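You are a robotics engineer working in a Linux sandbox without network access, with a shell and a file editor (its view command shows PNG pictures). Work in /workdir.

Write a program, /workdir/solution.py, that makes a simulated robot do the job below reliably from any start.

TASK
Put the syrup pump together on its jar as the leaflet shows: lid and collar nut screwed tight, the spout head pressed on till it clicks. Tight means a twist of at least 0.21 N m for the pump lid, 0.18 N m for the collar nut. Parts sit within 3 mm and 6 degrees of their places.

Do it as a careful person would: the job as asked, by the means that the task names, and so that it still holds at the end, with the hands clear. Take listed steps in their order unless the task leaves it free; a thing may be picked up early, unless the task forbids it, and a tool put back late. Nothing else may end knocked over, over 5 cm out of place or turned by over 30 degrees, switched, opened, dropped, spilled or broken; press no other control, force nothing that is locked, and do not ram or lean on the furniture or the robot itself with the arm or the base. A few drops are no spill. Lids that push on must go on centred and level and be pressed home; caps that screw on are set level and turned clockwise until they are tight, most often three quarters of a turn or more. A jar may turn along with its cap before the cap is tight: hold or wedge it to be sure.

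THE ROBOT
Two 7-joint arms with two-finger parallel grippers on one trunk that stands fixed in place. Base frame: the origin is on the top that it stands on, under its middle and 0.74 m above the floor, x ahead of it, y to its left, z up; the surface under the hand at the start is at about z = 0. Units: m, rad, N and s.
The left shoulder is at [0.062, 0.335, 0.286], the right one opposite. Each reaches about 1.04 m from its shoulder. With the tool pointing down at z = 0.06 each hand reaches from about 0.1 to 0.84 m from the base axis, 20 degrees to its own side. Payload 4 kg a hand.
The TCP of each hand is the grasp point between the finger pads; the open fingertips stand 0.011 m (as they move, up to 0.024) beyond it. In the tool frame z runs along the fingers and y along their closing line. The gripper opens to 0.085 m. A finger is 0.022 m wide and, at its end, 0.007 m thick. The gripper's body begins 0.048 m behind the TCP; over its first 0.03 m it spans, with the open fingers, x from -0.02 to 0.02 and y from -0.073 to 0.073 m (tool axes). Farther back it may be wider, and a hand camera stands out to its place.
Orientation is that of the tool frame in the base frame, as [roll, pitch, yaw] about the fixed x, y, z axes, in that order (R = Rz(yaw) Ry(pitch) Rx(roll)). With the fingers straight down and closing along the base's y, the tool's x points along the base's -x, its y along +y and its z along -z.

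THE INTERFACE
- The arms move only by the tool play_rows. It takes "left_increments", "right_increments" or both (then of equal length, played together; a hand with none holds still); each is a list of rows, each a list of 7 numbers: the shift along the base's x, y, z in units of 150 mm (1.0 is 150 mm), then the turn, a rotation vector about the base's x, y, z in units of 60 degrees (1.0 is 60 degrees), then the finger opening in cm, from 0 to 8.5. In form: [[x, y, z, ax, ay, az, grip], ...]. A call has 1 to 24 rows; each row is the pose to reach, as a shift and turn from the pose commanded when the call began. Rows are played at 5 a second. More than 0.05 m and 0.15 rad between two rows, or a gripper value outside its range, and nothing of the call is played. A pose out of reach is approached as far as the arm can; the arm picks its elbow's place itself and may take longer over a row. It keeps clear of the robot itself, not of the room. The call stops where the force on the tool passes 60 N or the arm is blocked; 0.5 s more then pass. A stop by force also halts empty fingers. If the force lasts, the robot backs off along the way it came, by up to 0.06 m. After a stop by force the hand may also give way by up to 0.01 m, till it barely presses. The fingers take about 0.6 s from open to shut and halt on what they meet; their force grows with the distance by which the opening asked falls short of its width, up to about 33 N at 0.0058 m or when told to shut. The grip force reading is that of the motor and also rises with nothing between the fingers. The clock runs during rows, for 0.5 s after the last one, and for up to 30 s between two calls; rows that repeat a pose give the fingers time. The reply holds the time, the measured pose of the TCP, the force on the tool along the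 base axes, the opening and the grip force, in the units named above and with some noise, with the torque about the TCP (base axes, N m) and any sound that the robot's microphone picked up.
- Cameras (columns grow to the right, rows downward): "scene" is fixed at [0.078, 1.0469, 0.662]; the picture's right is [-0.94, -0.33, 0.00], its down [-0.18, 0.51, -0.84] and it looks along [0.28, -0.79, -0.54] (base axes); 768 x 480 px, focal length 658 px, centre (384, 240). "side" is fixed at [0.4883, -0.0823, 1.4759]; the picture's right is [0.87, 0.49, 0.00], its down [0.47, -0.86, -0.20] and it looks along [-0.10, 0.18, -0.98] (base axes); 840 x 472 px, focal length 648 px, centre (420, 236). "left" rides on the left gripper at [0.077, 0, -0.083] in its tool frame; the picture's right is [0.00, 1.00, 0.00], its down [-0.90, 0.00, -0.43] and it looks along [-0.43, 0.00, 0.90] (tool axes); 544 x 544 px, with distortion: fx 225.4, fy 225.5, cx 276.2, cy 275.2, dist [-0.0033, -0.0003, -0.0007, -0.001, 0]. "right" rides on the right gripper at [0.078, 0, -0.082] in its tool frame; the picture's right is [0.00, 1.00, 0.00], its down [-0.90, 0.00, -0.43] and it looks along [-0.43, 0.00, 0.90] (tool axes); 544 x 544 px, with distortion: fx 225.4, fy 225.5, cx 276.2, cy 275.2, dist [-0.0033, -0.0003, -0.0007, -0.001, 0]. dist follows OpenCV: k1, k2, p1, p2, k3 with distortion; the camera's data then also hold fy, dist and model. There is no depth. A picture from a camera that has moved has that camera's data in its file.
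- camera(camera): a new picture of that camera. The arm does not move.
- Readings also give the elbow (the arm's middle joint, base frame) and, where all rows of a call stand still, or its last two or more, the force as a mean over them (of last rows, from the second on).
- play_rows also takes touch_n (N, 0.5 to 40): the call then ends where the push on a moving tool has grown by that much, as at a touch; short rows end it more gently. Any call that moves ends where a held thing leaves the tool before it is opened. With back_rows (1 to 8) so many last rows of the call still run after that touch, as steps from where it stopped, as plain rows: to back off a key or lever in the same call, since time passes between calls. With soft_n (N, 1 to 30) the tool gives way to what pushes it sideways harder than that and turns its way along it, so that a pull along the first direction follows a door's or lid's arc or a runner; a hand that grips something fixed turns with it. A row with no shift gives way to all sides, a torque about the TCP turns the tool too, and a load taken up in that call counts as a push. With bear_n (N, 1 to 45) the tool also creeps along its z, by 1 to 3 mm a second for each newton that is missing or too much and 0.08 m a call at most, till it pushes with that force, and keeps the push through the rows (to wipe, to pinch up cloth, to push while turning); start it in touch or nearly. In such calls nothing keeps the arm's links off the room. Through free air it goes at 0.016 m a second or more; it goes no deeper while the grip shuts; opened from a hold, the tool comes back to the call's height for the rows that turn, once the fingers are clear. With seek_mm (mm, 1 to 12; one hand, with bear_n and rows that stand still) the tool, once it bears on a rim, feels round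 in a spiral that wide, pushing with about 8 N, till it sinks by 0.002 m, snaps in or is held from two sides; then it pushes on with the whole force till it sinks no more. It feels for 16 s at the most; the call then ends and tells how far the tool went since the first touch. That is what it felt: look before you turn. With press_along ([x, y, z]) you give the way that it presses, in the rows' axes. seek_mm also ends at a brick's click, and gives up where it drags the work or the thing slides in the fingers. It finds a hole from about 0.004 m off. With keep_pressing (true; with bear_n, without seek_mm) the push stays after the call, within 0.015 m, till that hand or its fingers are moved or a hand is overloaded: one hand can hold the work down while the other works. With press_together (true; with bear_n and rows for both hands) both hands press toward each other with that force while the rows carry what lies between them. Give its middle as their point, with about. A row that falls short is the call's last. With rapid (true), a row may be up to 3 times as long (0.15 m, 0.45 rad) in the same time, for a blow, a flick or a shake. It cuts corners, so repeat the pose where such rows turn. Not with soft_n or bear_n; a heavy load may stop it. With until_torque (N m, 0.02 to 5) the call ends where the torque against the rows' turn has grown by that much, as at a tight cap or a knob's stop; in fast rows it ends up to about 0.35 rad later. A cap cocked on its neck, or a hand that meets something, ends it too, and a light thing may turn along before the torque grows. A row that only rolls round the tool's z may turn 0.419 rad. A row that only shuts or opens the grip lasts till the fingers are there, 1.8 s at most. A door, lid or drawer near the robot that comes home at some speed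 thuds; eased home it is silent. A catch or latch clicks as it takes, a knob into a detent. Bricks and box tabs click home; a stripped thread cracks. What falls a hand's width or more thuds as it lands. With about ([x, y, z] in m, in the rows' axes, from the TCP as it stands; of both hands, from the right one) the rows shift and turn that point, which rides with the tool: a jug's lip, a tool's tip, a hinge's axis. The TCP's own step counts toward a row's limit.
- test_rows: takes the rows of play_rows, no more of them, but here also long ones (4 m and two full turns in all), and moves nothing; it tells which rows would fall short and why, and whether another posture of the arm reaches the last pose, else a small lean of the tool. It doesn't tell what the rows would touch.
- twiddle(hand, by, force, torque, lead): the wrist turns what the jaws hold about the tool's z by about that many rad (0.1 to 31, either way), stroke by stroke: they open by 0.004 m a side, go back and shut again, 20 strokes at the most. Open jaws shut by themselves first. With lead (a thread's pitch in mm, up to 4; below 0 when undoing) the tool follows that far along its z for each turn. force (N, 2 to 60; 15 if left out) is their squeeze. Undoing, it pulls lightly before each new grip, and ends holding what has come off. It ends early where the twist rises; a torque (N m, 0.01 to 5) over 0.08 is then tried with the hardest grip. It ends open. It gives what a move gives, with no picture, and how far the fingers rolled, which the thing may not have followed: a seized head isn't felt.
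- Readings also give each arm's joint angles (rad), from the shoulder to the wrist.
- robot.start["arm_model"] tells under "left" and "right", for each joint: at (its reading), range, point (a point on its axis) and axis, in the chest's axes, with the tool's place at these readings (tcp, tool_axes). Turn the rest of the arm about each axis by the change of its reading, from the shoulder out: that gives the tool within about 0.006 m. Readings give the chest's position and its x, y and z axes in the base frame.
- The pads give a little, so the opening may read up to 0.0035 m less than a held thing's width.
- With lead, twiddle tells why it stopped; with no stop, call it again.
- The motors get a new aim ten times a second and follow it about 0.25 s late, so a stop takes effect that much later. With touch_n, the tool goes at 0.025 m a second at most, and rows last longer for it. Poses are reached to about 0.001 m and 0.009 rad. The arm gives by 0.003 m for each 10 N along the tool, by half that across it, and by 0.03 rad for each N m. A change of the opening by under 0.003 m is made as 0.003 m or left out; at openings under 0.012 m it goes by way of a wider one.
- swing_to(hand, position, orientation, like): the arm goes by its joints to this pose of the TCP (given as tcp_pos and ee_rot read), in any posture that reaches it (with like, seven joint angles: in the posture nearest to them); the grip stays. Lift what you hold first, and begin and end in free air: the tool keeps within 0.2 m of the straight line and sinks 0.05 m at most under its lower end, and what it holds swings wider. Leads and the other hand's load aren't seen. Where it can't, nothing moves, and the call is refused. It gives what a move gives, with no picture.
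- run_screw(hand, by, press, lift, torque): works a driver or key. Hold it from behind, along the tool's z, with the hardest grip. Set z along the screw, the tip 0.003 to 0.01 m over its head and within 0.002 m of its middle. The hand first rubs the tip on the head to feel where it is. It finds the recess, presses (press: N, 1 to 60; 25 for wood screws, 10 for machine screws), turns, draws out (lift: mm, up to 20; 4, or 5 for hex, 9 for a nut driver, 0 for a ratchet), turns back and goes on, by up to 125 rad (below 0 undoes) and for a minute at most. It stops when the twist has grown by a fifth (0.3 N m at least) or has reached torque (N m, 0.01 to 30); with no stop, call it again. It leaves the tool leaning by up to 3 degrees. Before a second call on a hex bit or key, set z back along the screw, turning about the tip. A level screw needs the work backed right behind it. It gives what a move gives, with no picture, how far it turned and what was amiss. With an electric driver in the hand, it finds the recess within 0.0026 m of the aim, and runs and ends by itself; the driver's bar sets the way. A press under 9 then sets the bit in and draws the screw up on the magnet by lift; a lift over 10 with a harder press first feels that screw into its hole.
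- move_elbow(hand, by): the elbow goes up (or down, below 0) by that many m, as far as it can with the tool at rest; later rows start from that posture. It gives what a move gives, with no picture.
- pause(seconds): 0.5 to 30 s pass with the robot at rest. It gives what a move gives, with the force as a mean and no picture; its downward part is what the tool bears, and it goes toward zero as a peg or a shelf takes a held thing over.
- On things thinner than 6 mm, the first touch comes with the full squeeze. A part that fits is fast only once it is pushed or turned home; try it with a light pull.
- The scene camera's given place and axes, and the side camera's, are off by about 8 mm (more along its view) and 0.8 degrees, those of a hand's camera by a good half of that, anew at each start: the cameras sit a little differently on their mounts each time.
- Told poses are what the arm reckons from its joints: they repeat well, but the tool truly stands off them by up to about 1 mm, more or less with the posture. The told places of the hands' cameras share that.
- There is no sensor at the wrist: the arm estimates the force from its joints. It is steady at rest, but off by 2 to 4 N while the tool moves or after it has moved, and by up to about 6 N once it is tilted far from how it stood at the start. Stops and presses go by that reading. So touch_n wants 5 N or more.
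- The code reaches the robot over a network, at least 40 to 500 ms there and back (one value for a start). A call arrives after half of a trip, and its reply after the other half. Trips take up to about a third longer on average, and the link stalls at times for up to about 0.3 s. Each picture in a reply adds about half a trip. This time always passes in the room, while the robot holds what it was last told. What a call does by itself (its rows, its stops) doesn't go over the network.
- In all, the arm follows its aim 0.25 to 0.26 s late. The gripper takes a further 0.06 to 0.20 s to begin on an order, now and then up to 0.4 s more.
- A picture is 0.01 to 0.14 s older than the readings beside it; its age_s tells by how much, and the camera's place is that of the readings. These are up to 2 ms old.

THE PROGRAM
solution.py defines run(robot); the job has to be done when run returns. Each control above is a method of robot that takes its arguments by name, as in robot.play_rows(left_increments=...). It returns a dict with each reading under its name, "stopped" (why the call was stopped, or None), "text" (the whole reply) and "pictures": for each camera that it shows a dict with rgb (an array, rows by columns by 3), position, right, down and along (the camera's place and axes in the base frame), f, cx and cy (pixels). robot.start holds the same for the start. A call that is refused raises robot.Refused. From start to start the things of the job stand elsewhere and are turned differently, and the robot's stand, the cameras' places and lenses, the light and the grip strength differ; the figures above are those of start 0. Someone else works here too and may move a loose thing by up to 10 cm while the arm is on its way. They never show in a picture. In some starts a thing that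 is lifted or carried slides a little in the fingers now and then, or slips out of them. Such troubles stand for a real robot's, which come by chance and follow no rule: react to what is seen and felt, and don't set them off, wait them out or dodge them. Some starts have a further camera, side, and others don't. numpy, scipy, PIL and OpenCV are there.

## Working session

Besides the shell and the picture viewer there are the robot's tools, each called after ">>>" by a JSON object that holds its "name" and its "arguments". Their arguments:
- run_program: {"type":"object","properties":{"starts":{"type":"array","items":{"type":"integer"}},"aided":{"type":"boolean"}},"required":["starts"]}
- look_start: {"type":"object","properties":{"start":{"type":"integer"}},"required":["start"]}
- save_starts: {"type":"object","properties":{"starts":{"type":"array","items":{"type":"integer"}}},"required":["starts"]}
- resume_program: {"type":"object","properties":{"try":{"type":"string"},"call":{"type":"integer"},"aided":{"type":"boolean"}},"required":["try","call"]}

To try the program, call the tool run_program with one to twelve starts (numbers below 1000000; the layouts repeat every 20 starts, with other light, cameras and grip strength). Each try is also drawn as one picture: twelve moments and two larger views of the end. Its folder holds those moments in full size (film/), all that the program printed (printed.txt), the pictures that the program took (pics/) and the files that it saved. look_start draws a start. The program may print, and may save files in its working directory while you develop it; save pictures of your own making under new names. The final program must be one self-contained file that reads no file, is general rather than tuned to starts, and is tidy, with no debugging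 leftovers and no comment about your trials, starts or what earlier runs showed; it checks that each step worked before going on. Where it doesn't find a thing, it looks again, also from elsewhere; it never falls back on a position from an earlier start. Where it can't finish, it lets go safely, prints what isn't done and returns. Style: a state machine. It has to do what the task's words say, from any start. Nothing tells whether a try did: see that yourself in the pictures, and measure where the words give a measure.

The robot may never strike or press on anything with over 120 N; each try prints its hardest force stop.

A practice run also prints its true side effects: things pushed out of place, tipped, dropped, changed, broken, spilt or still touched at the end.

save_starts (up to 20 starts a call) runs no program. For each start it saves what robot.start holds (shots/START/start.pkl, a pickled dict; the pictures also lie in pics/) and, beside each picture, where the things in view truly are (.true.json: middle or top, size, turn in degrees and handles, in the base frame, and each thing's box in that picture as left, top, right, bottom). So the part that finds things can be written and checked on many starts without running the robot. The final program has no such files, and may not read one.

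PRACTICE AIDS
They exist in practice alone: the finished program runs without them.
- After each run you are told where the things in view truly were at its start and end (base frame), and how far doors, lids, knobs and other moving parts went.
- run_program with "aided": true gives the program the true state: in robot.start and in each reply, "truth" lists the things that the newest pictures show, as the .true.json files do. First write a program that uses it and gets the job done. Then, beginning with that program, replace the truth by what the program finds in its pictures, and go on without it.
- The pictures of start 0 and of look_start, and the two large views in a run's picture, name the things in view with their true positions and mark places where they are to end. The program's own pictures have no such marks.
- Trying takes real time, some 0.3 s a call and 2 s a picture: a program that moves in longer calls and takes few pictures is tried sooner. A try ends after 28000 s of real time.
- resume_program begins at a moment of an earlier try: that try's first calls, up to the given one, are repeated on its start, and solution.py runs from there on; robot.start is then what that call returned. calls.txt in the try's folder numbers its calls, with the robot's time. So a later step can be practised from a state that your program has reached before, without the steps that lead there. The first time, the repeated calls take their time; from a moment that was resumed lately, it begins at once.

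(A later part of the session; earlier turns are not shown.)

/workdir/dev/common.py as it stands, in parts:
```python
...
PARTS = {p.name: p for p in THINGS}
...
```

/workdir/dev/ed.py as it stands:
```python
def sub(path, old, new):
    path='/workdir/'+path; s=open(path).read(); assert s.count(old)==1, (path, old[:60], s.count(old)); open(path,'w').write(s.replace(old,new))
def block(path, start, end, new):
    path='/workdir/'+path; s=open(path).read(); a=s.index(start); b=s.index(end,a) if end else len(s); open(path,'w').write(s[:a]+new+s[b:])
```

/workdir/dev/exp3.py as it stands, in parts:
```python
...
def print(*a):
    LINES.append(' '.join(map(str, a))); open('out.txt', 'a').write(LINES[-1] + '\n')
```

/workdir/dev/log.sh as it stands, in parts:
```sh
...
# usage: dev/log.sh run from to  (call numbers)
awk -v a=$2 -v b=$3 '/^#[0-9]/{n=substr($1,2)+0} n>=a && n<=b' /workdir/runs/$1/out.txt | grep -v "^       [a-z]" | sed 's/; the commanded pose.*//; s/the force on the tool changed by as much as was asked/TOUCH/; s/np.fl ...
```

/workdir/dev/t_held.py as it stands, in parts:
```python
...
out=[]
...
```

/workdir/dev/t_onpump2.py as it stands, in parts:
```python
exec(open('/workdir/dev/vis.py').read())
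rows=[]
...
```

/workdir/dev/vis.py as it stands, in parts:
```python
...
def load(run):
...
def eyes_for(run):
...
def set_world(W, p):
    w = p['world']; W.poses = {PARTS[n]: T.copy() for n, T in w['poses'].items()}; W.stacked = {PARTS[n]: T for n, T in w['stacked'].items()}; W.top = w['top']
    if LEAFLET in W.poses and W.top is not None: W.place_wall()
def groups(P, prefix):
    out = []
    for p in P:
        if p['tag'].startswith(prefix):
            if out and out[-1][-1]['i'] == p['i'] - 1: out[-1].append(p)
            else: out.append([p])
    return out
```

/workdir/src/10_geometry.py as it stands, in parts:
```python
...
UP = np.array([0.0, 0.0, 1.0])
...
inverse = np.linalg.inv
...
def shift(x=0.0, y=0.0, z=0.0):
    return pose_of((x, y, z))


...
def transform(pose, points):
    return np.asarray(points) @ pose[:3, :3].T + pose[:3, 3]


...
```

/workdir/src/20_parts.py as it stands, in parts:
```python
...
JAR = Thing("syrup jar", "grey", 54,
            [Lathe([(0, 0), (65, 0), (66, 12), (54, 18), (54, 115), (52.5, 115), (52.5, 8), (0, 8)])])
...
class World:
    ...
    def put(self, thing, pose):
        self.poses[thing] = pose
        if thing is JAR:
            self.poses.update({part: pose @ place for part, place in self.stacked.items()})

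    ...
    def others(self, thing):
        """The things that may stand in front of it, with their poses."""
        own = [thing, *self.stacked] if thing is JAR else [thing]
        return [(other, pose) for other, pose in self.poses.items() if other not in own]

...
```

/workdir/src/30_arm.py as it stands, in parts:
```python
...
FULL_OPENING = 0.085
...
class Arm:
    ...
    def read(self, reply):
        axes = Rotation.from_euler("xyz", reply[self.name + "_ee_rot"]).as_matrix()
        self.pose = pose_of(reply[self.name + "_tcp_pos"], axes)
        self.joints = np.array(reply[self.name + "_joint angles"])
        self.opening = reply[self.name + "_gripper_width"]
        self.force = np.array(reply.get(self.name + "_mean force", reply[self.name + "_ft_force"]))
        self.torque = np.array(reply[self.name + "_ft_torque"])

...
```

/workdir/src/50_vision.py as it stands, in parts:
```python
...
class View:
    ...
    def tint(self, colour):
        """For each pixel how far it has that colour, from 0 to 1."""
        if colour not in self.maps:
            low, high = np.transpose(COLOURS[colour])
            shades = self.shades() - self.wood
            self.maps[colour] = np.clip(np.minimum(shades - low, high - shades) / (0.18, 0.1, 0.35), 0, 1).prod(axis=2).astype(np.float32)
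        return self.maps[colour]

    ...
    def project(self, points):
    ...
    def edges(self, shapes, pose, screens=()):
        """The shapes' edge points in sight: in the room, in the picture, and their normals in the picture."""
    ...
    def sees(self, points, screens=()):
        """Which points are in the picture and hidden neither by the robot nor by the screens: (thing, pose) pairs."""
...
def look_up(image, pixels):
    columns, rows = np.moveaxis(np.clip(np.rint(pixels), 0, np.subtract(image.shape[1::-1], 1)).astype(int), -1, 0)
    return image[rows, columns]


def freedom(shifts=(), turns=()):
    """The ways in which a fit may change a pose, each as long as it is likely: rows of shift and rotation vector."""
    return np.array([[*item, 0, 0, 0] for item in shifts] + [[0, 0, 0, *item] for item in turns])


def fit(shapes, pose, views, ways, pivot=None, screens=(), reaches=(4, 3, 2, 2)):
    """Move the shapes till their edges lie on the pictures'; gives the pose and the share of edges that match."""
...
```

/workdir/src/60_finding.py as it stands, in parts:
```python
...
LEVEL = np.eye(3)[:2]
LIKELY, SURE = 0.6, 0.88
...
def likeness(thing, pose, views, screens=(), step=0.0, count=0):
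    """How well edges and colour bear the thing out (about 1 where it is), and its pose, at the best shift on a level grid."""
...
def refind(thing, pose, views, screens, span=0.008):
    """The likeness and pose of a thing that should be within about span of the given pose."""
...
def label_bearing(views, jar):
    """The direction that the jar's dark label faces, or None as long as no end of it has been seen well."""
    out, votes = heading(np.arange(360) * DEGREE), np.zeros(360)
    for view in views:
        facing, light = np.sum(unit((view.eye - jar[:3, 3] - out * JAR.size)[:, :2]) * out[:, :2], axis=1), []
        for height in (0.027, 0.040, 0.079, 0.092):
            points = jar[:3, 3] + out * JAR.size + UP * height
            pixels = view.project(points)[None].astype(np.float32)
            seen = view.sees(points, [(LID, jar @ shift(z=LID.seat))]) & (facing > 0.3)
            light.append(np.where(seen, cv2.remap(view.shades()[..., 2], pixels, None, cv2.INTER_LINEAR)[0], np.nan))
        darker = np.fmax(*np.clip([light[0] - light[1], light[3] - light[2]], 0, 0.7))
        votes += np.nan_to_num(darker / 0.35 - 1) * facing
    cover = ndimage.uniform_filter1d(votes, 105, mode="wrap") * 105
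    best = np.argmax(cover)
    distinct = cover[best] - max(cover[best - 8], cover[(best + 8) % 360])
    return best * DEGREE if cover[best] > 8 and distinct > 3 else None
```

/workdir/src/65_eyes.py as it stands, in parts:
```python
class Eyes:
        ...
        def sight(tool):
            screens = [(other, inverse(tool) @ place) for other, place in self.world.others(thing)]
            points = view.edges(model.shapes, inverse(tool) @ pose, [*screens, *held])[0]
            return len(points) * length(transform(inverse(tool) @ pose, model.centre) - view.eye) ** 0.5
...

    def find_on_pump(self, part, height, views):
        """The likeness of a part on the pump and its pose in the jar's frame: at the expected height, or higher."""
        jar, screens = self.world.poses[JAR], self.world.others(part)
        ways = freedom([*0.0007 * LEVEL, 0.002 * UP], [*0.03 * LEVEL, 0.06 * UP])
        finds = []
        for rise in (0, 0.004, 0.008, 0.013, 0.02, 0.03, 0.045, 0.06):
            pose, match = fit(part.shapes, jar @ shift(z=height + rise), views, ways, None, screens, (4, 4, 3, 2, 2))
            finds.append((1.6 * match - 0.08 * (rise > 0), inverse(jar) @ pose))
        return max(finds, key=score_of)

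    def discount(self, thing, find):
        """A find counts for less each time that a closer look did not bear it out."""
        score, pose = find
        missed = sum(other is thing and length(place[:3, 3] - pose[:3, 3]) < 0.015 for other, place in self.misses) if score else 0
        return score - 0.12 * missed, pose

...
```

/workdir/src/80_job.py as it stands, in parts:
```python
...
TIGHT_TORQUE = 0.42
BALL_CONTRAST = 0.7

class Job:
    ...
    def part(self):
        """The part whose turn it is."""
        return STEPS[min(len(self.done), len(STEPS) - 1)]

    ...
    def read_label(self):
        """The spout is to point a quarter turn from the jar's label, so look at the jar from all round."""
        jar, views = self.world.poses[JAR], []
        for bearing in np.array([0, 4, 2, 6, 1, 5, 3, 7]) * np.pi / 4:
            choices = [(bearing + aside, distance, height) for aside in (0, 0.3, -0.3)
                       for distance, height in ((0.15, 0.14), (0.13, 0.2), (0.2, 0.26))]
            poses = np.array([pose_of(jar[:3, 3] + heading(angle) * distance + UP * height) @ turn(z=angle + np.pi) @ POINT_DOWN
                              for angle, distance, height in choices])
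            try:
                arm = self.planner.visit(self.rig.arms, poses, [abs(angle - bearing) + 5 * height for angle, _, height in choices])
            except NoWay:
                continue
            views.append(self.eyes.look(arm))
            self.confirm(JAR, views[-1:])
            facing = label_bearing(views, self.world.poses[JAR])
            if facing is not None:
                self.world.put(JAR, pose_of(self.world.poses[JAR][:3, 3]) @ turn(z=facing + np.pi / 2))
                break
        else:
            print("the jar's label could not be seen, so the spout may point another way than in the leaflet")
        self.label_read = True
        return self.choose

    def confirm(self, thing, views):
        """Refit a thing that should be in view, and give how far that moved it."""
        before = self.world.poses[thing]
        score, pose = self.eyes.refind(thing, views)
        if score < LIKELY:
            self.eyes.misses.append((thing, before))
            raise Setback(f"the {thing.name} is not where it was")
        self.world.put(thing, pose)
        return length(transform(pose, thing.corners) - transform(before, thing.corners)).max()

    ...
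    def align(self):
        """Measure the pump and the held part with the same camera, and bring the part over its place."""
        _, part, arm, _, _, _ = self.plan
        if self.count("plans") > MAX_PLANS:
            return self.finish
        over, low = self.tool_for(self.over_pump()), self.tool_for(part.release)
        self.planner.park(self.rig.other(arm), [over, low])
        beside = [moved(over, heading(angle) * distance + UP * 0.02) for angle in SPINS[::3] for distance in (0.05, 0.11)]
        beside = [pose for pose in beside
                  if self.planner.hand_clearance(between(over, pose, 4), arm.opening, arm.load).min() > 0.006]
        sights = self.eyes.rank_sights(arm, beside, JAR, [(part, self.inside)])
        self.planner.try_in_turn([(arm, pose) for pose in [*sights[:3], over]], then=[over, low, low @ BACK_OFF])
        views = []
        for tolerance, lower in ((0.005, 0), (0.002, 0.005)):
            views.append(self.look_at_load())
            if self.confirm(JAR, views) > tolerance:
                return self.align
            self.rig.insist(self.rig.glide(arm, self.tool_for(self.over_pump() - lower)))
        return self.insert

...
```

```bash
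cd /workdir && export OMP_NUM_THREADS=1 && cat > /tmp/e.py <<'E'
exec(open('/workdir/dev/ed.py').read())
sub('src/60_finding.py', 'votes, 105, mode="wrap") * 105', 'votes, 103, mode="wrap") * 103')
block('src/65_eyes.py', '    def find_on_pump(', '    def discount(', '''    def is_there(self, thing, pose, views):
        """Whether the thing shows at that pose in the latest view that has much of it in sight."""
        model, screens = self.model(thing), self.world.others(thing)
        counts = [len(view.edges(model.shapes, pose, screens)[0]) for view in views]
        latest = [view for view, count in zip(views, counts) if count >= 0.4 * max(counts)][-1:]
        if thing is JAR:
            return fit(model.shapes, pose, latest, freedom(0.0003 * np.eye(3)), None, screens, (2,))[1] > 0.24
        return likeness(model, pose, latest, screens)[0] > 0.8 * LIKELY

    def find_on_pump(self, part, height, views):
        """The likeness of a part on the pump and its pose in the jar's frame: at the expected height, or higher."""
        jar, screens = self.world.poses[JAR], self.world.others(part)
        ways = freedom([*0.0007 * LEVEL, 0.002 * UP], [*0.03 * LEVEL, 0.06 * UP])
        finds = []
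        for rise in (0, 0.004, 0.008, 0.013, 0.02, 0.03, 0.045, 0.06):
            pose, match = fit(part.shapes, jar @ shift(z=height + rise), views, ways, None, screens, (4, 4, 3, 2, 2))
            skin = transform(pose, part.skin)
            tints = np.concatenate([[0], *[look_up(view.tint(part.colour), view.project(skin[view.sees(skin, screens)]))
                                           for view in views]])
            vivid = 0.7 * (tints.mean() - 0.45) if part.colour in ("blue", "yellow", "red") else 0
            finds.append((1.6 * match + vivid - 0.15 * (rise > 0), inverse(jar) @ pose))
        return max(finds, key=score_of)

''')
sub('src/80_job.py', '''        score, pose = self.eyes.refind(thing, views)
        if score < LIKELY:
''', '''        pose = self.eyes.refind(thing, views)[1]
        if not self.eyes.is_there(thing, pose, views):
''')
sub('src/80_job.py', 'BALL_CONTRAST = 0.7', 'BALL_CONTRAST = 0.53')
sub('src/80_job.py', '''        jar, views = self.world.poses[JAR], []
        for bearing in''', '''        jar, views = self.world.poses[JAR], []
        for arm in self.rig.arms:
            arm.order = FULL_OPENING
        for bearing in''')
sub('src/80_job.py', '((0.15, 0.14), (0.13, 0.2), (0.2, 0.26))', '((0.17, 0.245), (0.12, 0.25), (0.23, 0.28))')
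sub('src/80_job.py', 'for distance in (0.05, 0.11)]', 'for distance in (0.05, 0.11, 0.18)]')
E
python3 /tmp/e.py; cat > /tmp/t.py <<'E'
exec(open('/workdir/dev/vis.py').read())
for run in sys.argv[1:]:
    P, eyes, look = eyes_for(run); W = eyes.world; out=[]
    for g in groups(P,'check '):
        views=[]; part=PARTS[g[0]['tag'][6:]]
        for p in g[:3]:
            set_world(W,p); views.append(look(p)); T=eyes.refind(JAR,views)[1]; ok=eyes.is_there(JAR,T,views); W.put(JAR,T)
            h=W.stacked[part][2,3]; s,pl=eyes.find_on_pump(part,h,views)
            out.append(f'{part.name.split()[1]} {s:.2f}/{1000*(pl[2,3]-h):.1f}'+('' if ok else ' NOJAR'))
    print(run[-2:], ' | '.join(out), flush=True)
E
python3 /tmp/t.py 013_start6{1,2,3,4,5,6} > /tmp/o1 & python3 /tmp/t.py 013_start6{7,8,9} 013_start7{0,1,2} > /tmp/o2; wait; cat /tmp/o1 /tmp/o2
```

```text
61 lid 1.06/-0.2 | lid 0.90/-0.3 | barrel 0.98/0.0 | plunger 0.76/0.2 | bush 0.89/13.4 | bush 1.03/0.7 | nut 0.87/0.2 | nut 0.87/0.2 | ring 1.19/0.3
62 lid 1.13/0.0 | lid 0.97/-0.1 | barrel 0.90/0.1 | plunger 0.87/0.5 | bush 1.16/0.0 | nut 0.88/0.1 | nut 0.85/0.1 | ring 1.07/-0.6
63 lid 1.16/0.1 | lid 1.00/0.0 | barrel 0.93/-0.6 | plunger 0.66/-0.1 | bush 1.00/-0.6 | nut 0.85/0.1 | nut 0.89/0.1 | ring 1.17/0.9
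64 lid 1.08/0.1 | lid 1.00/0.4 | barrel 0.84/0.5 | plunger 0.94/0.5 | bush 1.09/-0.3 | nut 1.01/-0.2 | nut 0.74/0.1 | ring 1.27/1.4 | ring 1.25/0.2
65 lid 1.10/-0.1 | lid 0.97/0.1 | barrel 1.02/-0.6 | plunger 0.91/0.3 | bush 1.07/-0.4 | nut 1.03/0.1 | nut 0.97/0.2 | ring 1.36/0.1
66 lid 1.07/-0.1 | lid 1.00/0.0 | barrel 1.04/0.3 | plunger 0.78/0.3 | bush 1.00/1.2 | nut 0.89/0.4 | nut 0.83/0.1 | ring 1.05/0.5 | head 1.35/0.9
67 lid 1.10/-0.2 | lid 0.98/-0.0 | barrel 0.78/-0.3 | plunger 0.95/0.3 | bush 1.13/0.1 | nut 0.89/-0.1 | nut 0.85/-0.3 | ring 1.25/0.2
68 lid 1.11/-0.1 | lid 1.01/-0.2 | barrel 0.91/-0.7 | plunger 0.87/0.1 | bush 1.12/0.3 | nut 0.97/0.4 | nut 0.94/0.2 | ring 1.23/0.9 | ring 1.31/1.0
69 lid 1.18/0.2 | lid 0.97/-0.2 | barrel 0.90/0.1 | plunger 1.01/-0.2 | bush 1.12/-0.0 | nut 0.93/0.8 | nut 0.86/-0.2 | ring 1.22/1.3 | ring 1.21/1.4
70 lid 1.18/0.1 | lid 0.96/-0.4 | barrel 0.91/-0.4 | plunger 0.97/0.6 | bush 1.18/0.4 | nut 0.95/-0.0 | nut 0.81/-0.2 | ring 1.20/0.1 | head 1.31/1.4
71 lid 1.01/0.0 | lid 0.89/-0.2 | barrel 0.99/0.5 | plunger 0.90/-0.6 | bush 0.93/-1.5 | bush 0.95/-1.6 | bush 0.87/-2.3
72 lid 1.15/0.0 | lid 1.02/-0.0 | barrel 1.05/-0.4 | plunger 0.86/0.4 | bush 1.04/-0.3 | nut 0.91/0.1 | nut 0.90/-0.0 | ring 1.28/-0.7
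```

```bash
cd /workdir && for r in 61 66 70; do echo == $r; grep -E "^#.*(screw|press)|twist|on pump spout" runs/013_start$r/out.txt | sed 's/np.float64//g; s/np.True_/T/; s/np.False_/F/' | cut -c1-170; done | head -120
```

```text
== 61
#57 t=81 screw pump lid
      twist 3.36 -> ((3.3599999999999994), False) total 0.00 #58 t=87.0 p=[0.4146, 0.1316, 0.1448] yaw=-3.093 q7=1.679 F=[4.3, 3.6, 9.3] T=[-0.51, -0.11, -0.1] w=0.052 g=
      twist 1.26 -> ((1.256185307179586), False) total 3.36 #59 t=89.5 p=[0.4138, 0.1301, 0.1439] yaw=1.934 q7=2.805 F=[3.0, 3.1, 9.3] T=[-0.37, 0.06, -0.06] w=0.052 g=42
      twist 3.36 -> ((3.3611853071795856), False) total 4.62 #65 t=106.7 p=[0.4127, 0.1328, 0.1427] yaw=1.932 q7=2.834 F=[-4.1, 7.7, 11.5] T=[0.05, -0.06, -0.04] w=0.0512
      twist 0.75 -> ((0.7490000000000001), False) total 7.98 #70 t=116.2 p=[0.4133, 0.1314, 0.1419] yaw=-2.955 q7=1.628 F=[-2.4, 4.5, 10.0] T=[-0.51, -0.12, 0.05] w=0.052
      twist 0.50 -> ((0.4911853071795864), False) total 8.73 #71 t=121.5 p=[0.4133, 0.1313, 0.1412] yaw=2.837 q7=2.051 F=[-0.9, 3.6, 10.3] T=[-0.29, 0.36, 0.15] w=0.052 g
      twist 0.50 -> ((0.25900000000000034), True) total 9.22 #72 t=126.6 p=[0.4137, 0.1313, 0.1409] yaw=2.578 q7=2.278 F=[0.8, -0.4, 2.2] T=[0.31, -0.08, -0.15] w=0.052 g
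      twist 0.50 -> ((0.06899999999999995), True) total 9.48 #77 t=134.2 p=[0.414, 0.1317, 0.1404] yaw=-3.069 q7=1.744 F=[1.6, 0.3, 1.4] T=[-0.31, -0.08, -0.21] w=0.0508 
#256 t=379 screw collar nut
      twist 3.36 -> ((3.357), False) total 0.00 #257 t=385.0 p=[0.4147, 0.1317, 0.1849] yaw=-3.087 q7=2.051 F=[3.6, 3.1, 8.6] T=[-0.1, -0.26, 0.04] w=0.052 g=42.6
      twist 0.98 -> ((0.9811853071795866), False) total 3.36 #258 t=387.2 p=[0.4141, 0.1305, 0.1843] yaw=2.215 q7=2.848 F=[3.6, -1.2, 7.5] T=[-0.15, -0.33, 0.1] w=0.052 g
      twist 3.22 -> ((3.2151853071795866), False) total 4.34 #264 t=403.1 p=[0.4127, 0.1323, 0.1826] yaw=2.356 q7=2.749 F=[-6.2, 6.1, 12.1] T=[-0.07, 0.06, 0.12] w=0.0516
      twist 3.36 -> ((3.3561853071795866), False) total 7.55 #270 t=419.4 p=[0.4137, 0.1312, 0.1809] yaw=2.358 q7=2.754 F=[-0.1, 0.8, 8.5] T=[-0.26, 0.22, 0.12] w=0.0516 
      twist 3.36 -> ((3.3561853071795866), False) total 10.91 #276 t=437.9 p=[0.413, 0.1317, 0.1796] yaw=2.362 q7=2.752 F=[2.1, 3.8, 9.6] T=[-0.35, 0.16, 0.06] w=0.052 g=
      twist 3.36 -> ((3.3611853071795865), False) total 14.27 #282 t=454.1 p=[0.4137, 0.1313, 0.1784] yaw=2.356 q7=2.761 F=[1.4, 0.4, 9.9] T=[-0.14, 0.09, -0.15] w=0.0516
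      twist 0.52 -> ((0.5250000000000004), False) total 17.63 #287 t=462.7 p=[0.4135, 0.1315, 0.1766] yaw=-2.529 q7=1.618 F=[0.1, 4.0, 11.2] T=[-0.35, 0.33, 0.18] w=0.051
      twist 0.50 -> ((0.5009999999999999), False) total 18.15 #288 t=468.0 p=[0.4138, 0.1315, 0.1765] yaw=-3.03 q7=2.028 F=[-1.8, 4.0, 10.8] T=[-0.35, -0.03, 0.08] w=0.05
      twist 0.50 -> ((0.2821853071795868), True) total 18.65 #289 t=472.0 p=[0.4138, 0.1315, 0.1764] yaw=2.971 q7=2.262 F=[0.3, 1.0, -0.1] T=[-0.39, -0.07, -0.29] w=0.051
      twist 0.50 -> ((0.010999999999999677), True) total 18.94 #294 t=478.8 p=[0.4135, 0.1315, 0.1777] yaw=-2.622 q7=1.695 F=[0.0, 0.9, 0.5] T=[-0.03, 0.05, -0.33] w=0.05
== 66
#58 t=91 screw pump lid
      twist 2.38 -> ((2.375185307179586), False) total 0.00 #59 t=95.2 p=[0.3728, 0.0811, 0.1454] yaw=2.068 q7=2.766 F=[-1.9, 0.9, 11.3] T=[-0.09, 0.13, 0.08] w=0.0514 g=
      twist 3.36 -> ((3.3591853071795867), False) total 2.38 #65 t=112.4 p=[0.3723, 0.082, 0.1437] yaw=2.066 q7=2.766 F=[-4.3, 2.8, 8.0] T=[-0.03, -0.24, 0.09] w=0.0514 g
      twist 2.99 -> ((2.9881853071795863), False) total 5.73 #71 t=129.2 p=[0.3725, 0.0815, 0.1417] yaw=2.436 q7=2.459 F=[-2.4, 0.2, 10.1] T=[-0.02, -0.09, 0.09] w=0.0514
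      twist 0.42 -> ((0.4169999999999998), False) total 8.72 #72 t=134.4 p=[0.3724, 0.0813, 0.1413] yaw=2.019 q7=2.801 F=[-2.6, 1.3, 9.4] T=[-0.25, -0.04, 0.3] w=0.0514 g
      twist 0.50 -> ((0.36099999999999977), True) total 9.14 #77 t=148.6 p=[0.3729, 0.0814, 0.1389] yaw=2.644 q7=2.286 F=[-2.3, 3.2, 1.7] T=[-0.7, -0.13, 0.04] w=0.0511 g
      twist 0.50 -> ((0.01200000000000001), True) total 9.50 #82 t=156.6 p=[0.3725, 0.0818, 0.1409] yaw=-2.943 q7=1.728 F=[-2.5, 2.8, -0.3] T=[-0.48, -0.26, 0.15] w=0.051
#293 t=498 screw collar nut
      twist 2.66 -> ((2.6591853071795857), False) total 0.00 #294 t=503.0 p=[0.373, 0.0814, 0.1844] yaw=2.052 q7=2.777 F=[-3.0, 0.2, 6.9] T=[0.02, 0.13, 0.01] w=0.0514 g=
      twist 3.36 -> ((3.3561853071795866), False) total 2.66 #300 t=522.4 p=[0.3727, 0.0815, 0.1821] yaw=2.056 q7=2.793 F=[-2.3, 2.1, 8.9] T=[-0.04, 0.02, 0.07] w=0.0514 
      twist 3.36 -> ((3.360185307179586), False) total 6.02 #306 t=539.1 p=[0.3724, 0.0822, 0.1821] yaw=2.058 q7=2.806 F=[-4.5, 4.5, 9.6] T=[-0.03, -0.34, -0.03] w=0.0522
      twist 3.36 -> ((3.360185307179586), False) total 9.38 #312 t=556.0 p=[0.3726, 0.0819, 0.1802] yaw=2.052 q7=2.82 F=[-3.9, 4.0, 9.9] T=[-0.16, -0.16, 0.07] w=0.0522 g
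      twist 3.36 -> ((3.3561853071795866), False) total 12.74 #318 t=572.8 p=[0.3726, 0.0817, 0.179] yaw=2.058 q7=2.824 F=[-4.0, 2.5, 9.4] T=[-0.01, -0.2, -0.02] w=0.0522
      twist 2.06 -> ((2.053), False) total 16.09 #324 t=587.2 p=[0.3731, 0.0817, 0.1775] yaw=-2.924 q7=1.777 F=[-0.7, -1.4, 7.2] T=[0.4, 0.07, -0.05] w=0.0522 g=43.9
      twist 0.50 -> ((0.4981853071795861), False) total 18.14 #325 t=592.6 p=[0.3731, 0.0813, 0.1772] yaw=2.861 q7=2.18 F=[-2.3, -0.5, 9.2] T=[0.04, -0.03, 0.01] w=0.0522
      twist 0.50 -> ((0.278), True) total 18.64 #326 t=596.8 p=[0.373, 0.0812, 0.177] yaw=2.583 q7=2.405 F=[-1.9, 0.7, 1.2] T=[-0.2, -0.13, 0.02] w=0.0522 g=43.0
      twist 0.50 -> ((0.007000000000000117), True) total 18.92 #331 t=603.9 p=[0.3735, 0.0818, 0.1768] yaw=-3.004 q7=1.836 F=[-1.0, 0.7, -0.4] T=[-0.18, -0.1, -0.24] w=0.
#460 t=843 press spout head
      on pump spout head 1.05 off [-0.4  0.5  0.9] lean 0.9 yaw 0.2 err [-0.2  1.5 -0.3] 1.2deg
== 70
#58 t=94 screw pump lid
      twist 0.14 -> ((0.1339999999999999), False) total 0.00 #59 t=94.6 p=[0.3532, 0.2205, 0.1474] yaw=1.964 q7=2.838 F=[2.0, -0.9, 8.2] T=[-0.21, 0.43, 0.21] w=0.0508 g=
      twist 3.36 -> ((3.3561853071795866), False) total 0.13 #65 t=112.1 p=[0.3524, 0.2223, 0.1448] yaw=1.967 q7=2.852 F=[-0.1, 4.3, 10.0] T=[-0.07, 0.05, 0.13] w=0.052 g
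      twist 3.22 -> ((3.219185307179586), False) total 3.49 #71 t=128.6 p=[0.3524, 0.2221, 0.1429] yaw=2.109 q7=2.77 F=[-0.8, 1.8, 10.9] T=[-0.16, 0.22, -0.04] w=0.0512 g
      twist 2.02 -> ((2.011), False) total 6.71 #77 t=143.3 p=[0.3537, 0.2224, 0.1419] yaw=-2.824 q7=1.768 F=[-0.6, 0.5, 9.2] T=[-0.02, -0.18, 0.15] w=0.052 g=46.2
      twist 0.50 -> ((0.5011853071795862), False) total 8.72 #78 t=148.7 p=[0.3538, 0.2219, 0.1411] yaw=2.958 q7=2.143 F=[-1.0, -0.2, 10.0] T=[-0.21, 0.06, 0.05] w=0.052 
      twist 0.50 -> ((0.4530000000000003), True) total 9.22 #79 t=156.4 p=[0.3535, 0.2215, 0.1406] yaw=2.505 q7=2.491 F=[-0.2, -0.3, -0.7] T=[-0.12, 0.1, -0.16] w=0.052 g
      twist 0.50 -> ((0.19418530717958582), True) total 9.67 #84 t=165.8 p=[0.3543, 0.2218, 0.1397] yaw=3.023 q7=2.094 F=[1.0, 0.9, -0.8] T=[-0.42, 0.11, -0.04] w=0.0512 
#265 t=451 screw collar nut
      twist 3.36 -> ((3.356), False) total 0.00 #266 t=456.5 p=[0.3528, 0.2235, 0.1851] yaw=-1.277 q7=0.841 F=[-2.3, 6.4, 8.7] T=[0.28, -0.01, 0.06] w=0.052 g=46.5
      twist 2.10 -> ((2.0981853071795866), False) total 3.36 #267 t=460.5 p=[0.3549, 0.2212, 0.1842] yaw=2.908 q7=2.796 F=[-0.5, 3.6, 8.9] T=[-0.22, 0.03, 0.09] w=0.052 g
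      twist 3.36 -> ((3.3611853071795865), False) total 5.45 #273 t=476.8 p=[0.3529, 0.2221, 0.1824] yaw=2.908 q7=2.787 F=[-4.4, -1.6, 9.7] T=[-0.12, -0.12, 0.05] w=0.052
      twist 3.36 -> ((3.3591853071795867), False) total 8.82 #279 t=493.7 p=[0.3536, 0.2218, 0.1817] yaw=2.906 q7=2.758 F=[-1.6, 0.0, 9.9] T=[0.02, 0.14, 0.06] w=0.0516 g
      twist 3.36 -> ((3.3531853071795865), False) total 12.17 #285 t=510.5 p=[0.354, 0.2217, 0.1791] yaw=2.909 q7=2.738 F=[0.3, 2.9, 9.2] T=[-0.3, 0.12, 0.13] w=0.0516 g=
      twist 2.62 -> ((2.62), False) total 15.53 #291 t=525.9 p=[0.3538, 0.222, 0.1781] yaw=-2.632 q7=2.063 F=[-1.9, 0.3, 10.7] T=[-0.2, 0.11, 0.08] w=0.0516 g=46.6
      twist 0.50 -> ((0.49899999999999967), False) total 18.15 #292 t=531.3 p=[0.3539, 0.2218, 0.1778] yaw=-3.131 q7=2.508 F=[-1.2, 0.0, 9.8] T=[-0.07, 0.11, 0.2] w=0.051
      twist 0.50 -> ((0.4890000000000003), False) total 18.65 #297 t=543.4 p=[0.3542, 0.2222, 0.1771] yaw=-2.922 q7=2.318 F=[-1.9, -0.3, 10.4] T=[0.1, 0.17, 0.37] w=0.052
      twist 0.50 -> ((0.28918530717958646), True) total 19.14 #298 t=548.9 p=[0.3554, 0.222, 0.1753] yaw=3.072 q7=2.571 F=[-1.0, -1.6, 0.4] T=[0.1, -0.18, -0.05] w=0.0516
      twist 0.50 -> ((0.0040000000000000036), True) total 19.42 #303 t=556.3 p=[0.3539, 0.2224, 0.1781] yaw=-2.512 q7=1.946 F=[-1.3, -0.1, -1.1] T=[-0.03, 0.0, 0.02] w=0.
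#433 t=796 press spout head
      on pump spout head 0.99 off [-0.2 -0.   1.4] lean 0.9 yaw -0.1 err [ 0.7 -1.3  0.8] 1.9deg
```

```bash
cd /workdir && ls runs/013_start66 runs/013_start66/film | head -40; cat runs/013_start66/printed.txt | tail -20; python3 - <<'E'
import pickle
L=pickle.load(open('/workdir/runs/013_start66/log.pkl','rb'))
for e in L:
    if e['tag'].startswith('screw') and e['call']=='play_rows' and e['reply'].get('stopped'):
        print(e['n'], e['reply']['text'][:900]); print([t for t in e['reply'].get('truth',[]) if t['name'] in ('syrup jar','pump lid','collar nut')]); print()
E
```

```text
runs/013_start66:
calls.txt
film
film.png
log.pkl
out.txt
pics
printed.txt
solution.py

runs/013_start66/film:
00_0s.png
01_48s.png
02_71s.png
03_112s.png
04_149s.png
05_211s.png
06_264s.png
07_366s.png
08_453s.png
09_629s.png
10_745s.png
11_857s.png
align: the syrup jar is not where it was
read_label: the syrup jar is not where it was
read_label: the syrup jar is not where it was
the pump is put together
77 clock: 148.6
left_tcp_pos: [0.3729, 0.0814, 0.1389]
left_ee_rot: [3.141, 0.0, 2.644]
left_ft_force: [-2.3, 3.2, 1.7]
left_ft_torque: [-0.7, -0.13, 0.04]
left_gripper_width: 0.0511
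left_grip_force: 41.8
left_joint angles: [-0.012, 0.681, -1.044, 1.892, 0.705, 0.993, 2.286]
left_elbow: [0.32, 0.342, 0.617]
right_tcp_pos: [0.3887, -0.2425, 0.4502]
right_ee_rot: [3.141, -0.002, 0.262]
right_ft_force: [2.2, 2.7, 0.4]
right_ft_torque: [-0.44, 0.32, -0.15]
right_gripper_width: 0.0851
right_grip_force: 0.0
right_joint angles: [-0.377, 0.117, -0.738, 1.307, 0.08, 1.745, -0.082]
right_elbow: [0.099, -0.353, 0.704]
left joints allow a turn about the tool's z of: [1.222, -6.283]
chest position: [-0.0, 0.0, 0.2858]
chest axes: [[1.0, 0.0, 0.0], [0.0, 1.0, 0.0], [0.0, 0.0, 1.0]]
stopped in row 18 (left hand): the torque grew by the amount asked; the commanded pose is now the measured one
[{'name': 'syrup jar', 'centre': [0.373, 0.081, 0.058], 'size': [0.132, 0.132, 0.115], 'yaw': -80.0, 'tilt': 0, 'foot_top_z': [0.0, 0.115]}, {'name': 'pump lid', 'centre': [0.373, 0.081, 0.127], 'size': [0.118, 0.118, 0.043], 'yaw': 92.0, 'tilt': 0, 'foot_top_z': [0.105, 0.148]}, {'name': 'collar nut', 'centre': [0.192, 0.177, 0.014], 'size': [0.052, 0.052, 0.027], 'yaw': 124.0, 'tilt': 0, 'foot_top_z': [0.0, 0.027]}]

82 clock: 156.6
left_tcp_pos: [0.3725, 0.0818, 0.1409]
left_ee_rot: [-3.142, 0.002, -2.943]
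left_ft_force: [-2.5, 2.8, -0.3]
left_ft_torque: [-0.48, -0.26, 0.15]
left_gripper_width: 0.0511
left_grip_force: 43.4
left_joint angles: [0.079, 0.588, -0.864, 1.895, 0.562, 0.918, 1.728]
left_elbow: [0.2891, 0.3202, 0.6391]
right_tcp_pos: [0.3887, -0.2425, 0.4502]
right_ee_rot: [3.141, -0.002, 0.262]
right_ft_force: [2.2, 2.6, 0.3]
right_ft_torque: [-0.47, 0.32, -0.15]
right_gripper_width: 0.0851
right_grip_force: 0.1
right_joint angles: [-0.377, 0.117, -0.738, 1.307, 0.08, 1.745, -0.082]
right_elbow: [0.099, -0.353, 0.704]
left joints allow a turn about the tool's z of: [1.92, -6.283]
chest position: [-0.0, 0.0, 0.2858]
chest axes: [[1.0, 0.0, 0.0], [0.0, 1.0, 0.0], [0.0, 0.0, 1.0]]
stopped in row 3 (left hand): the torque grew by the amount asked; the commanded pose is now the measured one
[{'name': 'syrup jar', 'centre': [0.373, 0.081, 0.058], 'size': [0.132, 0.132, 0.115], 'yaw': -80.0, 'tilt': 0, 'foot_top_z': [0.0, 0.115]}, {'name': 'pump lid', 'centre': [0.373, 0.081, 0.127], 'size': [0.118, 0.118, 0.043], 'yaw': 92.0, 'tilt': 0, 'foot_top_z': [0.105, 0.148]}, {'name': 'collar nut', 'centre': [0.192, 0.177, 0.014], 'size': [0.052, 0.052, 0.027], 'yaw': 124.0, 'tilt': 0, 'foot_top_z': [0.0, 0.027]}]

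326 clock: 596.8
left_tcp_pos: [0.373, 0.0812, 0.177]
left_ee_rot: [3.141, 0.003, 2.583]
left_ft_force: [-1.9, 0.7, 1.2]
left_ft_torque: [-0.2, -0.13, 0.02]
left_gripper_width: 0.0522
left_grip_force: 43.0
left_joint angles: [-0.058, 0.627, -1.108, 1.84, 0.639, 1.082, 2.405]
left_elbow: [0.301, 0.353, 0.6301]
right_tcp_pos: [0.4004, -0.3301, 0.4494]
right_ee_rot: [3.141, 0.003, 0.002]
right_ft_force: [3.4, 1.2, 0.1]
right_ft_torque: [-0.24, 0.46, -0.1]
right_gripper_width: 0.0278
right_grip_force: 0.1
right_joint angles: [-0.187, 0.082, -0.206, 1.319, 0.017, 1.745, -0.014]
right_elbow: [0.0918, -0.3421, 0.7052]
left joints allow a turn about the tool's z of: [1.222, -6.283]
chest position: [-0.0, 0.0, 0.2858]
chest axes: [[1.0, 0.0, 0.0], [0.0, 1.0, 0.0], [0.0, 0.0, 1.0]]
stopped in row 14 (left hand): the torque grew by the amount asked; the commanded pose is now the measured one
[{'name': 'syrup jar', 'centre': [0.373, 0.081, 0.058], 'size': [0.132, 0.132, 0.115], 'yaw': -80.0, 'tilt': 0, 'foot_top_z': [0.0, 0.115]}, {'name': 'pump lid', 'centre': [0.373, 0.081, 0.127], 'size': [0.118, 0.118, 0.043], 'yaw': 92.0, 'tilt': 0, 'foot_top_z': [0.105, 0.148]}, {'name': 'collar nut', 'centre': [0.373, 0.081, 0.15], 'size': [0.052, 0.052, 0.027], 'yaw': 91.0, 'tilt': 0, 'foot_top_z': [0.136, 0.163]}]

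331 clock: 603.9
left_tcp_pos: [0.3735, 0.0818, 0.1768]
left_ee_rot: [3.138, 0.005, -3.004]
left_ft_force: [-1.0, 0.7, -0.4]
left_ft_torque: [-0.18, -0.1, -0.24]
left_gripper_width: 0.0514
left_grip_force: 43.4
left_joint angles: [0.04, 0.538, -0.918, 1.84, 0.506, 1.016, 1.836]
left_elbow: [0.271, 0.3289, 0.6501]
right_tcp_pos: [0.4004, -0.33, 0.4494]
right_ee_rot: [3.141, 0.003, 0.002]
right_ft_force: [3.4, 1.2, 0.1]
right_ft_torque: [-0.24, 0.48, -0.12]
right_gripper_width: 0.0278
right_grip_force: 0.0
right_joint angles: [-0.187, 0.082, -0.206, 1.319, 0.017, 1.745, -0.014]
right_elbow: [0.0918, -0.3421, 0.7052]
left joints allow a turn about the tool's z of: [1.92, -6.283]
chest position: [-0.0, 0.0, 0.2858]
chest axes: [[1.0, 0.0, 0.0], [0.0, 1.0, 0.0], [0.0, 0.0, 1.0]]
stopped in row 3 (left hand): the torque grew by the amount asked; the commanded pose is now the measured one
[{'name': 'syrup jar', 'centre': [0.373, 0.081, 0.058], 'size': [0.132, 0.132, 0.115], 'yaw': -80.0, 'tilt': 0, 'foot_top_z': [0.0, 0.115]}, {'name': 'pump lid', 'centre': [0.373, 0.081, 0.127], 'size': [0.118, 0.118, 0.043], 'yaw': 93.0, 'tilt': 0, 'foot_top_z': [0.105, 0.148]}, {'name': 'collar nut', 'centre': [0.373, 0.081, 0.15], 'size': [0.052, 0.052, 0.027], 'yaw': 90.0, 'tilt': 0, 'foot_top_z': [0.136, 0.163]}]
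```

```bash
cd /workdir && cat > dev/t_tight.py <<'E'
import pickle, sys, glob, numpy as np
for d in sorted(glob.glob(f'/workdir/runs/{sys.argv[1]}*')):
    try: L=pickle.load(open(d+'/log.pkl','rb'))
    except Exception: continue
    out=[]
    for name in ('pump lid','collar nut'):
        seq=[]; prev=None; tot=0; jar0=None; stops=[]
        for e in L:
            if e['tag']!='screw '+name: continue
            T={t['name']:t for t in e['reply'].get('truth',[])}
            base='syrup jar'
            if name not in T or base not in T: continue
            rel=T[base]['yaw']-T[name]['yaw']
            if jar0 is None: jar0=T[base]['yaw']
            if prev is not None: tot+=(rel-prev+60)%360-60
            prev=rel
            if e['reply'].get('stopped'): stops.append(round(tot))
            jar=T[base]['yaw']
        if prev is not None: out.append(f'{name}: stops at {stops} end {tot:.0f} jar turned {jar-jar0:.0f}')
    print(d[-7:], ' | '.join(out))
E
python3 dev/t_tight.py 013_
```

```text
start61 pump lid: stops at [347, 347] end 347 jar turned 0 | collar nut: stops at [892, 893] end 893 jar turned 0
start62 pump lid: stops at [451, 451] end 451 jar turned 0 | collar nut: stops at [890, 891] end 891 jar turned 0
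start63 pump lid: stops at [363, 363] end 363 jar turned 0 | collar nut: stops at [907, 908] end 908 jar turned 0
start64 pump lid: stops at [419, 424] end 424 jar turned 0 | collar nut: stops at [905, 905] end 905 jar turned 0
start65 pump lid: stops at [364, 364] end 364 jar turned 0 | collar nut: stops at [949, 950] end 950 jar turned 0
start66 pump lid: stops at [404, 404] end 404 jar turned 0 | collar nut: stops at [931, 932] end 932 jar turned 0
start67 pump lid: stops at [420, 420] end 420 jar turned 0 | collar nut: stops at [983, 983] end 983 jar turned 0
start68 pump lid: stops at [348, 348] end 348 jar turned 0 | collar nut: stops at [890, 892] end 892 jar turned 0
start69 pump lid: stops at [347, 347] end 347 jar turned 0 | collar nut: stops at [891, 891] end 891 jar turned 0
start70 pump lid: stops at [545, 547] end 547 jar turned 0 | collar nut: stops at [910, 910] end 910 jar turned 0
start71 pump lid: stops at [350, 350] end 350 jar turned 0
start72 pump lid: stops at [362, 362] end 362 jar turned 0 | collar nut: stops at [891, 892] end 892 jar turned 0
```

```bash
cd /workdir && python3 - <<'E'
exec(open('/workdir/dev/ed.py').read())
sub('dev/t_tight.py', "            if e['tag']!='screw '+name: continue\n", "            if e['tag'] not in ('screw '+name, 'grip '+name): continue\n            if e['tag'].startswith('grip') and not stops: prev=None; tot=0\n")
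E
python3 dev/t_tight.py 013_; python3 dev/t_tight.py 012_; python3 - <<'E'
import pickle
for r in (61,64,70):
    L=pickle.load(open(f'/workdir/runs/013_start{r}/log.pkl','rb'))
    for e in L:
        if e['tag'].startswith('screw') and e['call']=='play_rows' and e['reply'].get('stopped'): print(r, e['tag'], e['reply']['text'].split('\n')[-1][:60], '|', [l for l in e['reply']['text'].split('\n') if 'stopped' in l][0][:30])
E
```

```text
start61 pump lid: stops at [540, 540] end 540 jar turned 0 | collar nut: stops at [1084, 1085] end 1085 jar turned 0
start62 pump lid: stops at [540, 540] end 540 jar turned 0 | collar nut: stops at [1083, 1084] end 1084 jar turned 0
start63 pump lid: stops at [540, 540] end 540 jar turned 0 | collar nut: stops at [1084, 1085] end 1085 jar turned 0
start64 pump lid: stops at [523, 528] end 528 jar turned 0 | collar nut: stops at [1097, 1097] end 1097 jar turned 0
start65 pump lid: stops at [540, 540] end 540 jar turned 0 | collar nut: stops at [1086, 1087] end 1087 jar turned 0
start66 pump lid: stops at [540, 540] end 540 jar turned 0 | collar nut: stops at [1083, 1084] end 1084 jar turned 0
start67 pump lid: stops at [540, 540] end 540 jar turned 0 | collar nut: stops at [1087, 1087] end 1087 jar turned 0
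start68 pump lid: stops at [540, 540] end 540 jar turned 0 | collar nut: stops at [1082, 1084] end 1084 jar turned 0
start69 pump lid: stops at [540, 540] end 540 jar turned 0 | collar nut: stops at [1084, 1084] end 1084 jar turned 0
start70 pump lid: stops at [552, 554] end 554 jar turned 0 | collar nut: stops at [1102, 1102] end 1102 jar turned 0
start71 pump lid: stops at [540, 540] end 540 jar turned 0
start72 pump lid: stops at [554, 554] end 554 jar turned 0 | collar nut: stops at [1083, 1084] end 1084 jar turned 0
start60 pump lid: stops at [540, 540] end 540 jar turned 0
start63 pump lid: stops at [58, 58, 58, 58, 58] end 58 jar turned -3
start64 pump lid: stops at [539, 540] end 540 jar turned -7 | collar nut: stops at [] end 0 jar turned -2
61 screw pump lid stopped in row 13 (left hand): the torque grew by the amount | stopped in row 13 (left hand):
61 screw pump lid stopped in row 5 (left hand): the torque grew by the amount  | stopped in row 5 (left hand): 
61 screw collar nut stopped in row 15 (left hand): the torque grew by the amount | stopped in row 15 (left hand):
61 screw collar nut stopped in row 3 (left hand): the torque grew by the amount  | stopped in row 3 (left hand): 
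64 screw pump lid stopped in row 20 (right hand): the torque grew by the amoun | stopped in row 20 (right hand)
64 screw pump lid stopped in row 6 (right hand): the torque grew by the amount | stopped in row 6 (right hand):
64 screw collar nut stopped in row 6 (right hand): the torque grew by the amount | stopped in row 6 (right hand):
64 screw collar nut stopped in row 3 (right hand): the torque grew by the amount | stopped in row 3 (right hand):
70 screw pump lid stopped in row 23 (left hand): the torque grew by the amount | stopped in row 23 (left hand):
70 screw pump lid stopped in row 11 (left hand): the torque grew by the amount | stopped in row 11 (left hand):
70 screw collar nut stopped in row 15 (left hand): the torque grew by the amount | stopped in row 15 (left hand):
70 screw collar nut stopped in row 2 (left hand): the torque grew by the amount  | stopped in row 2 (left hand): 
```

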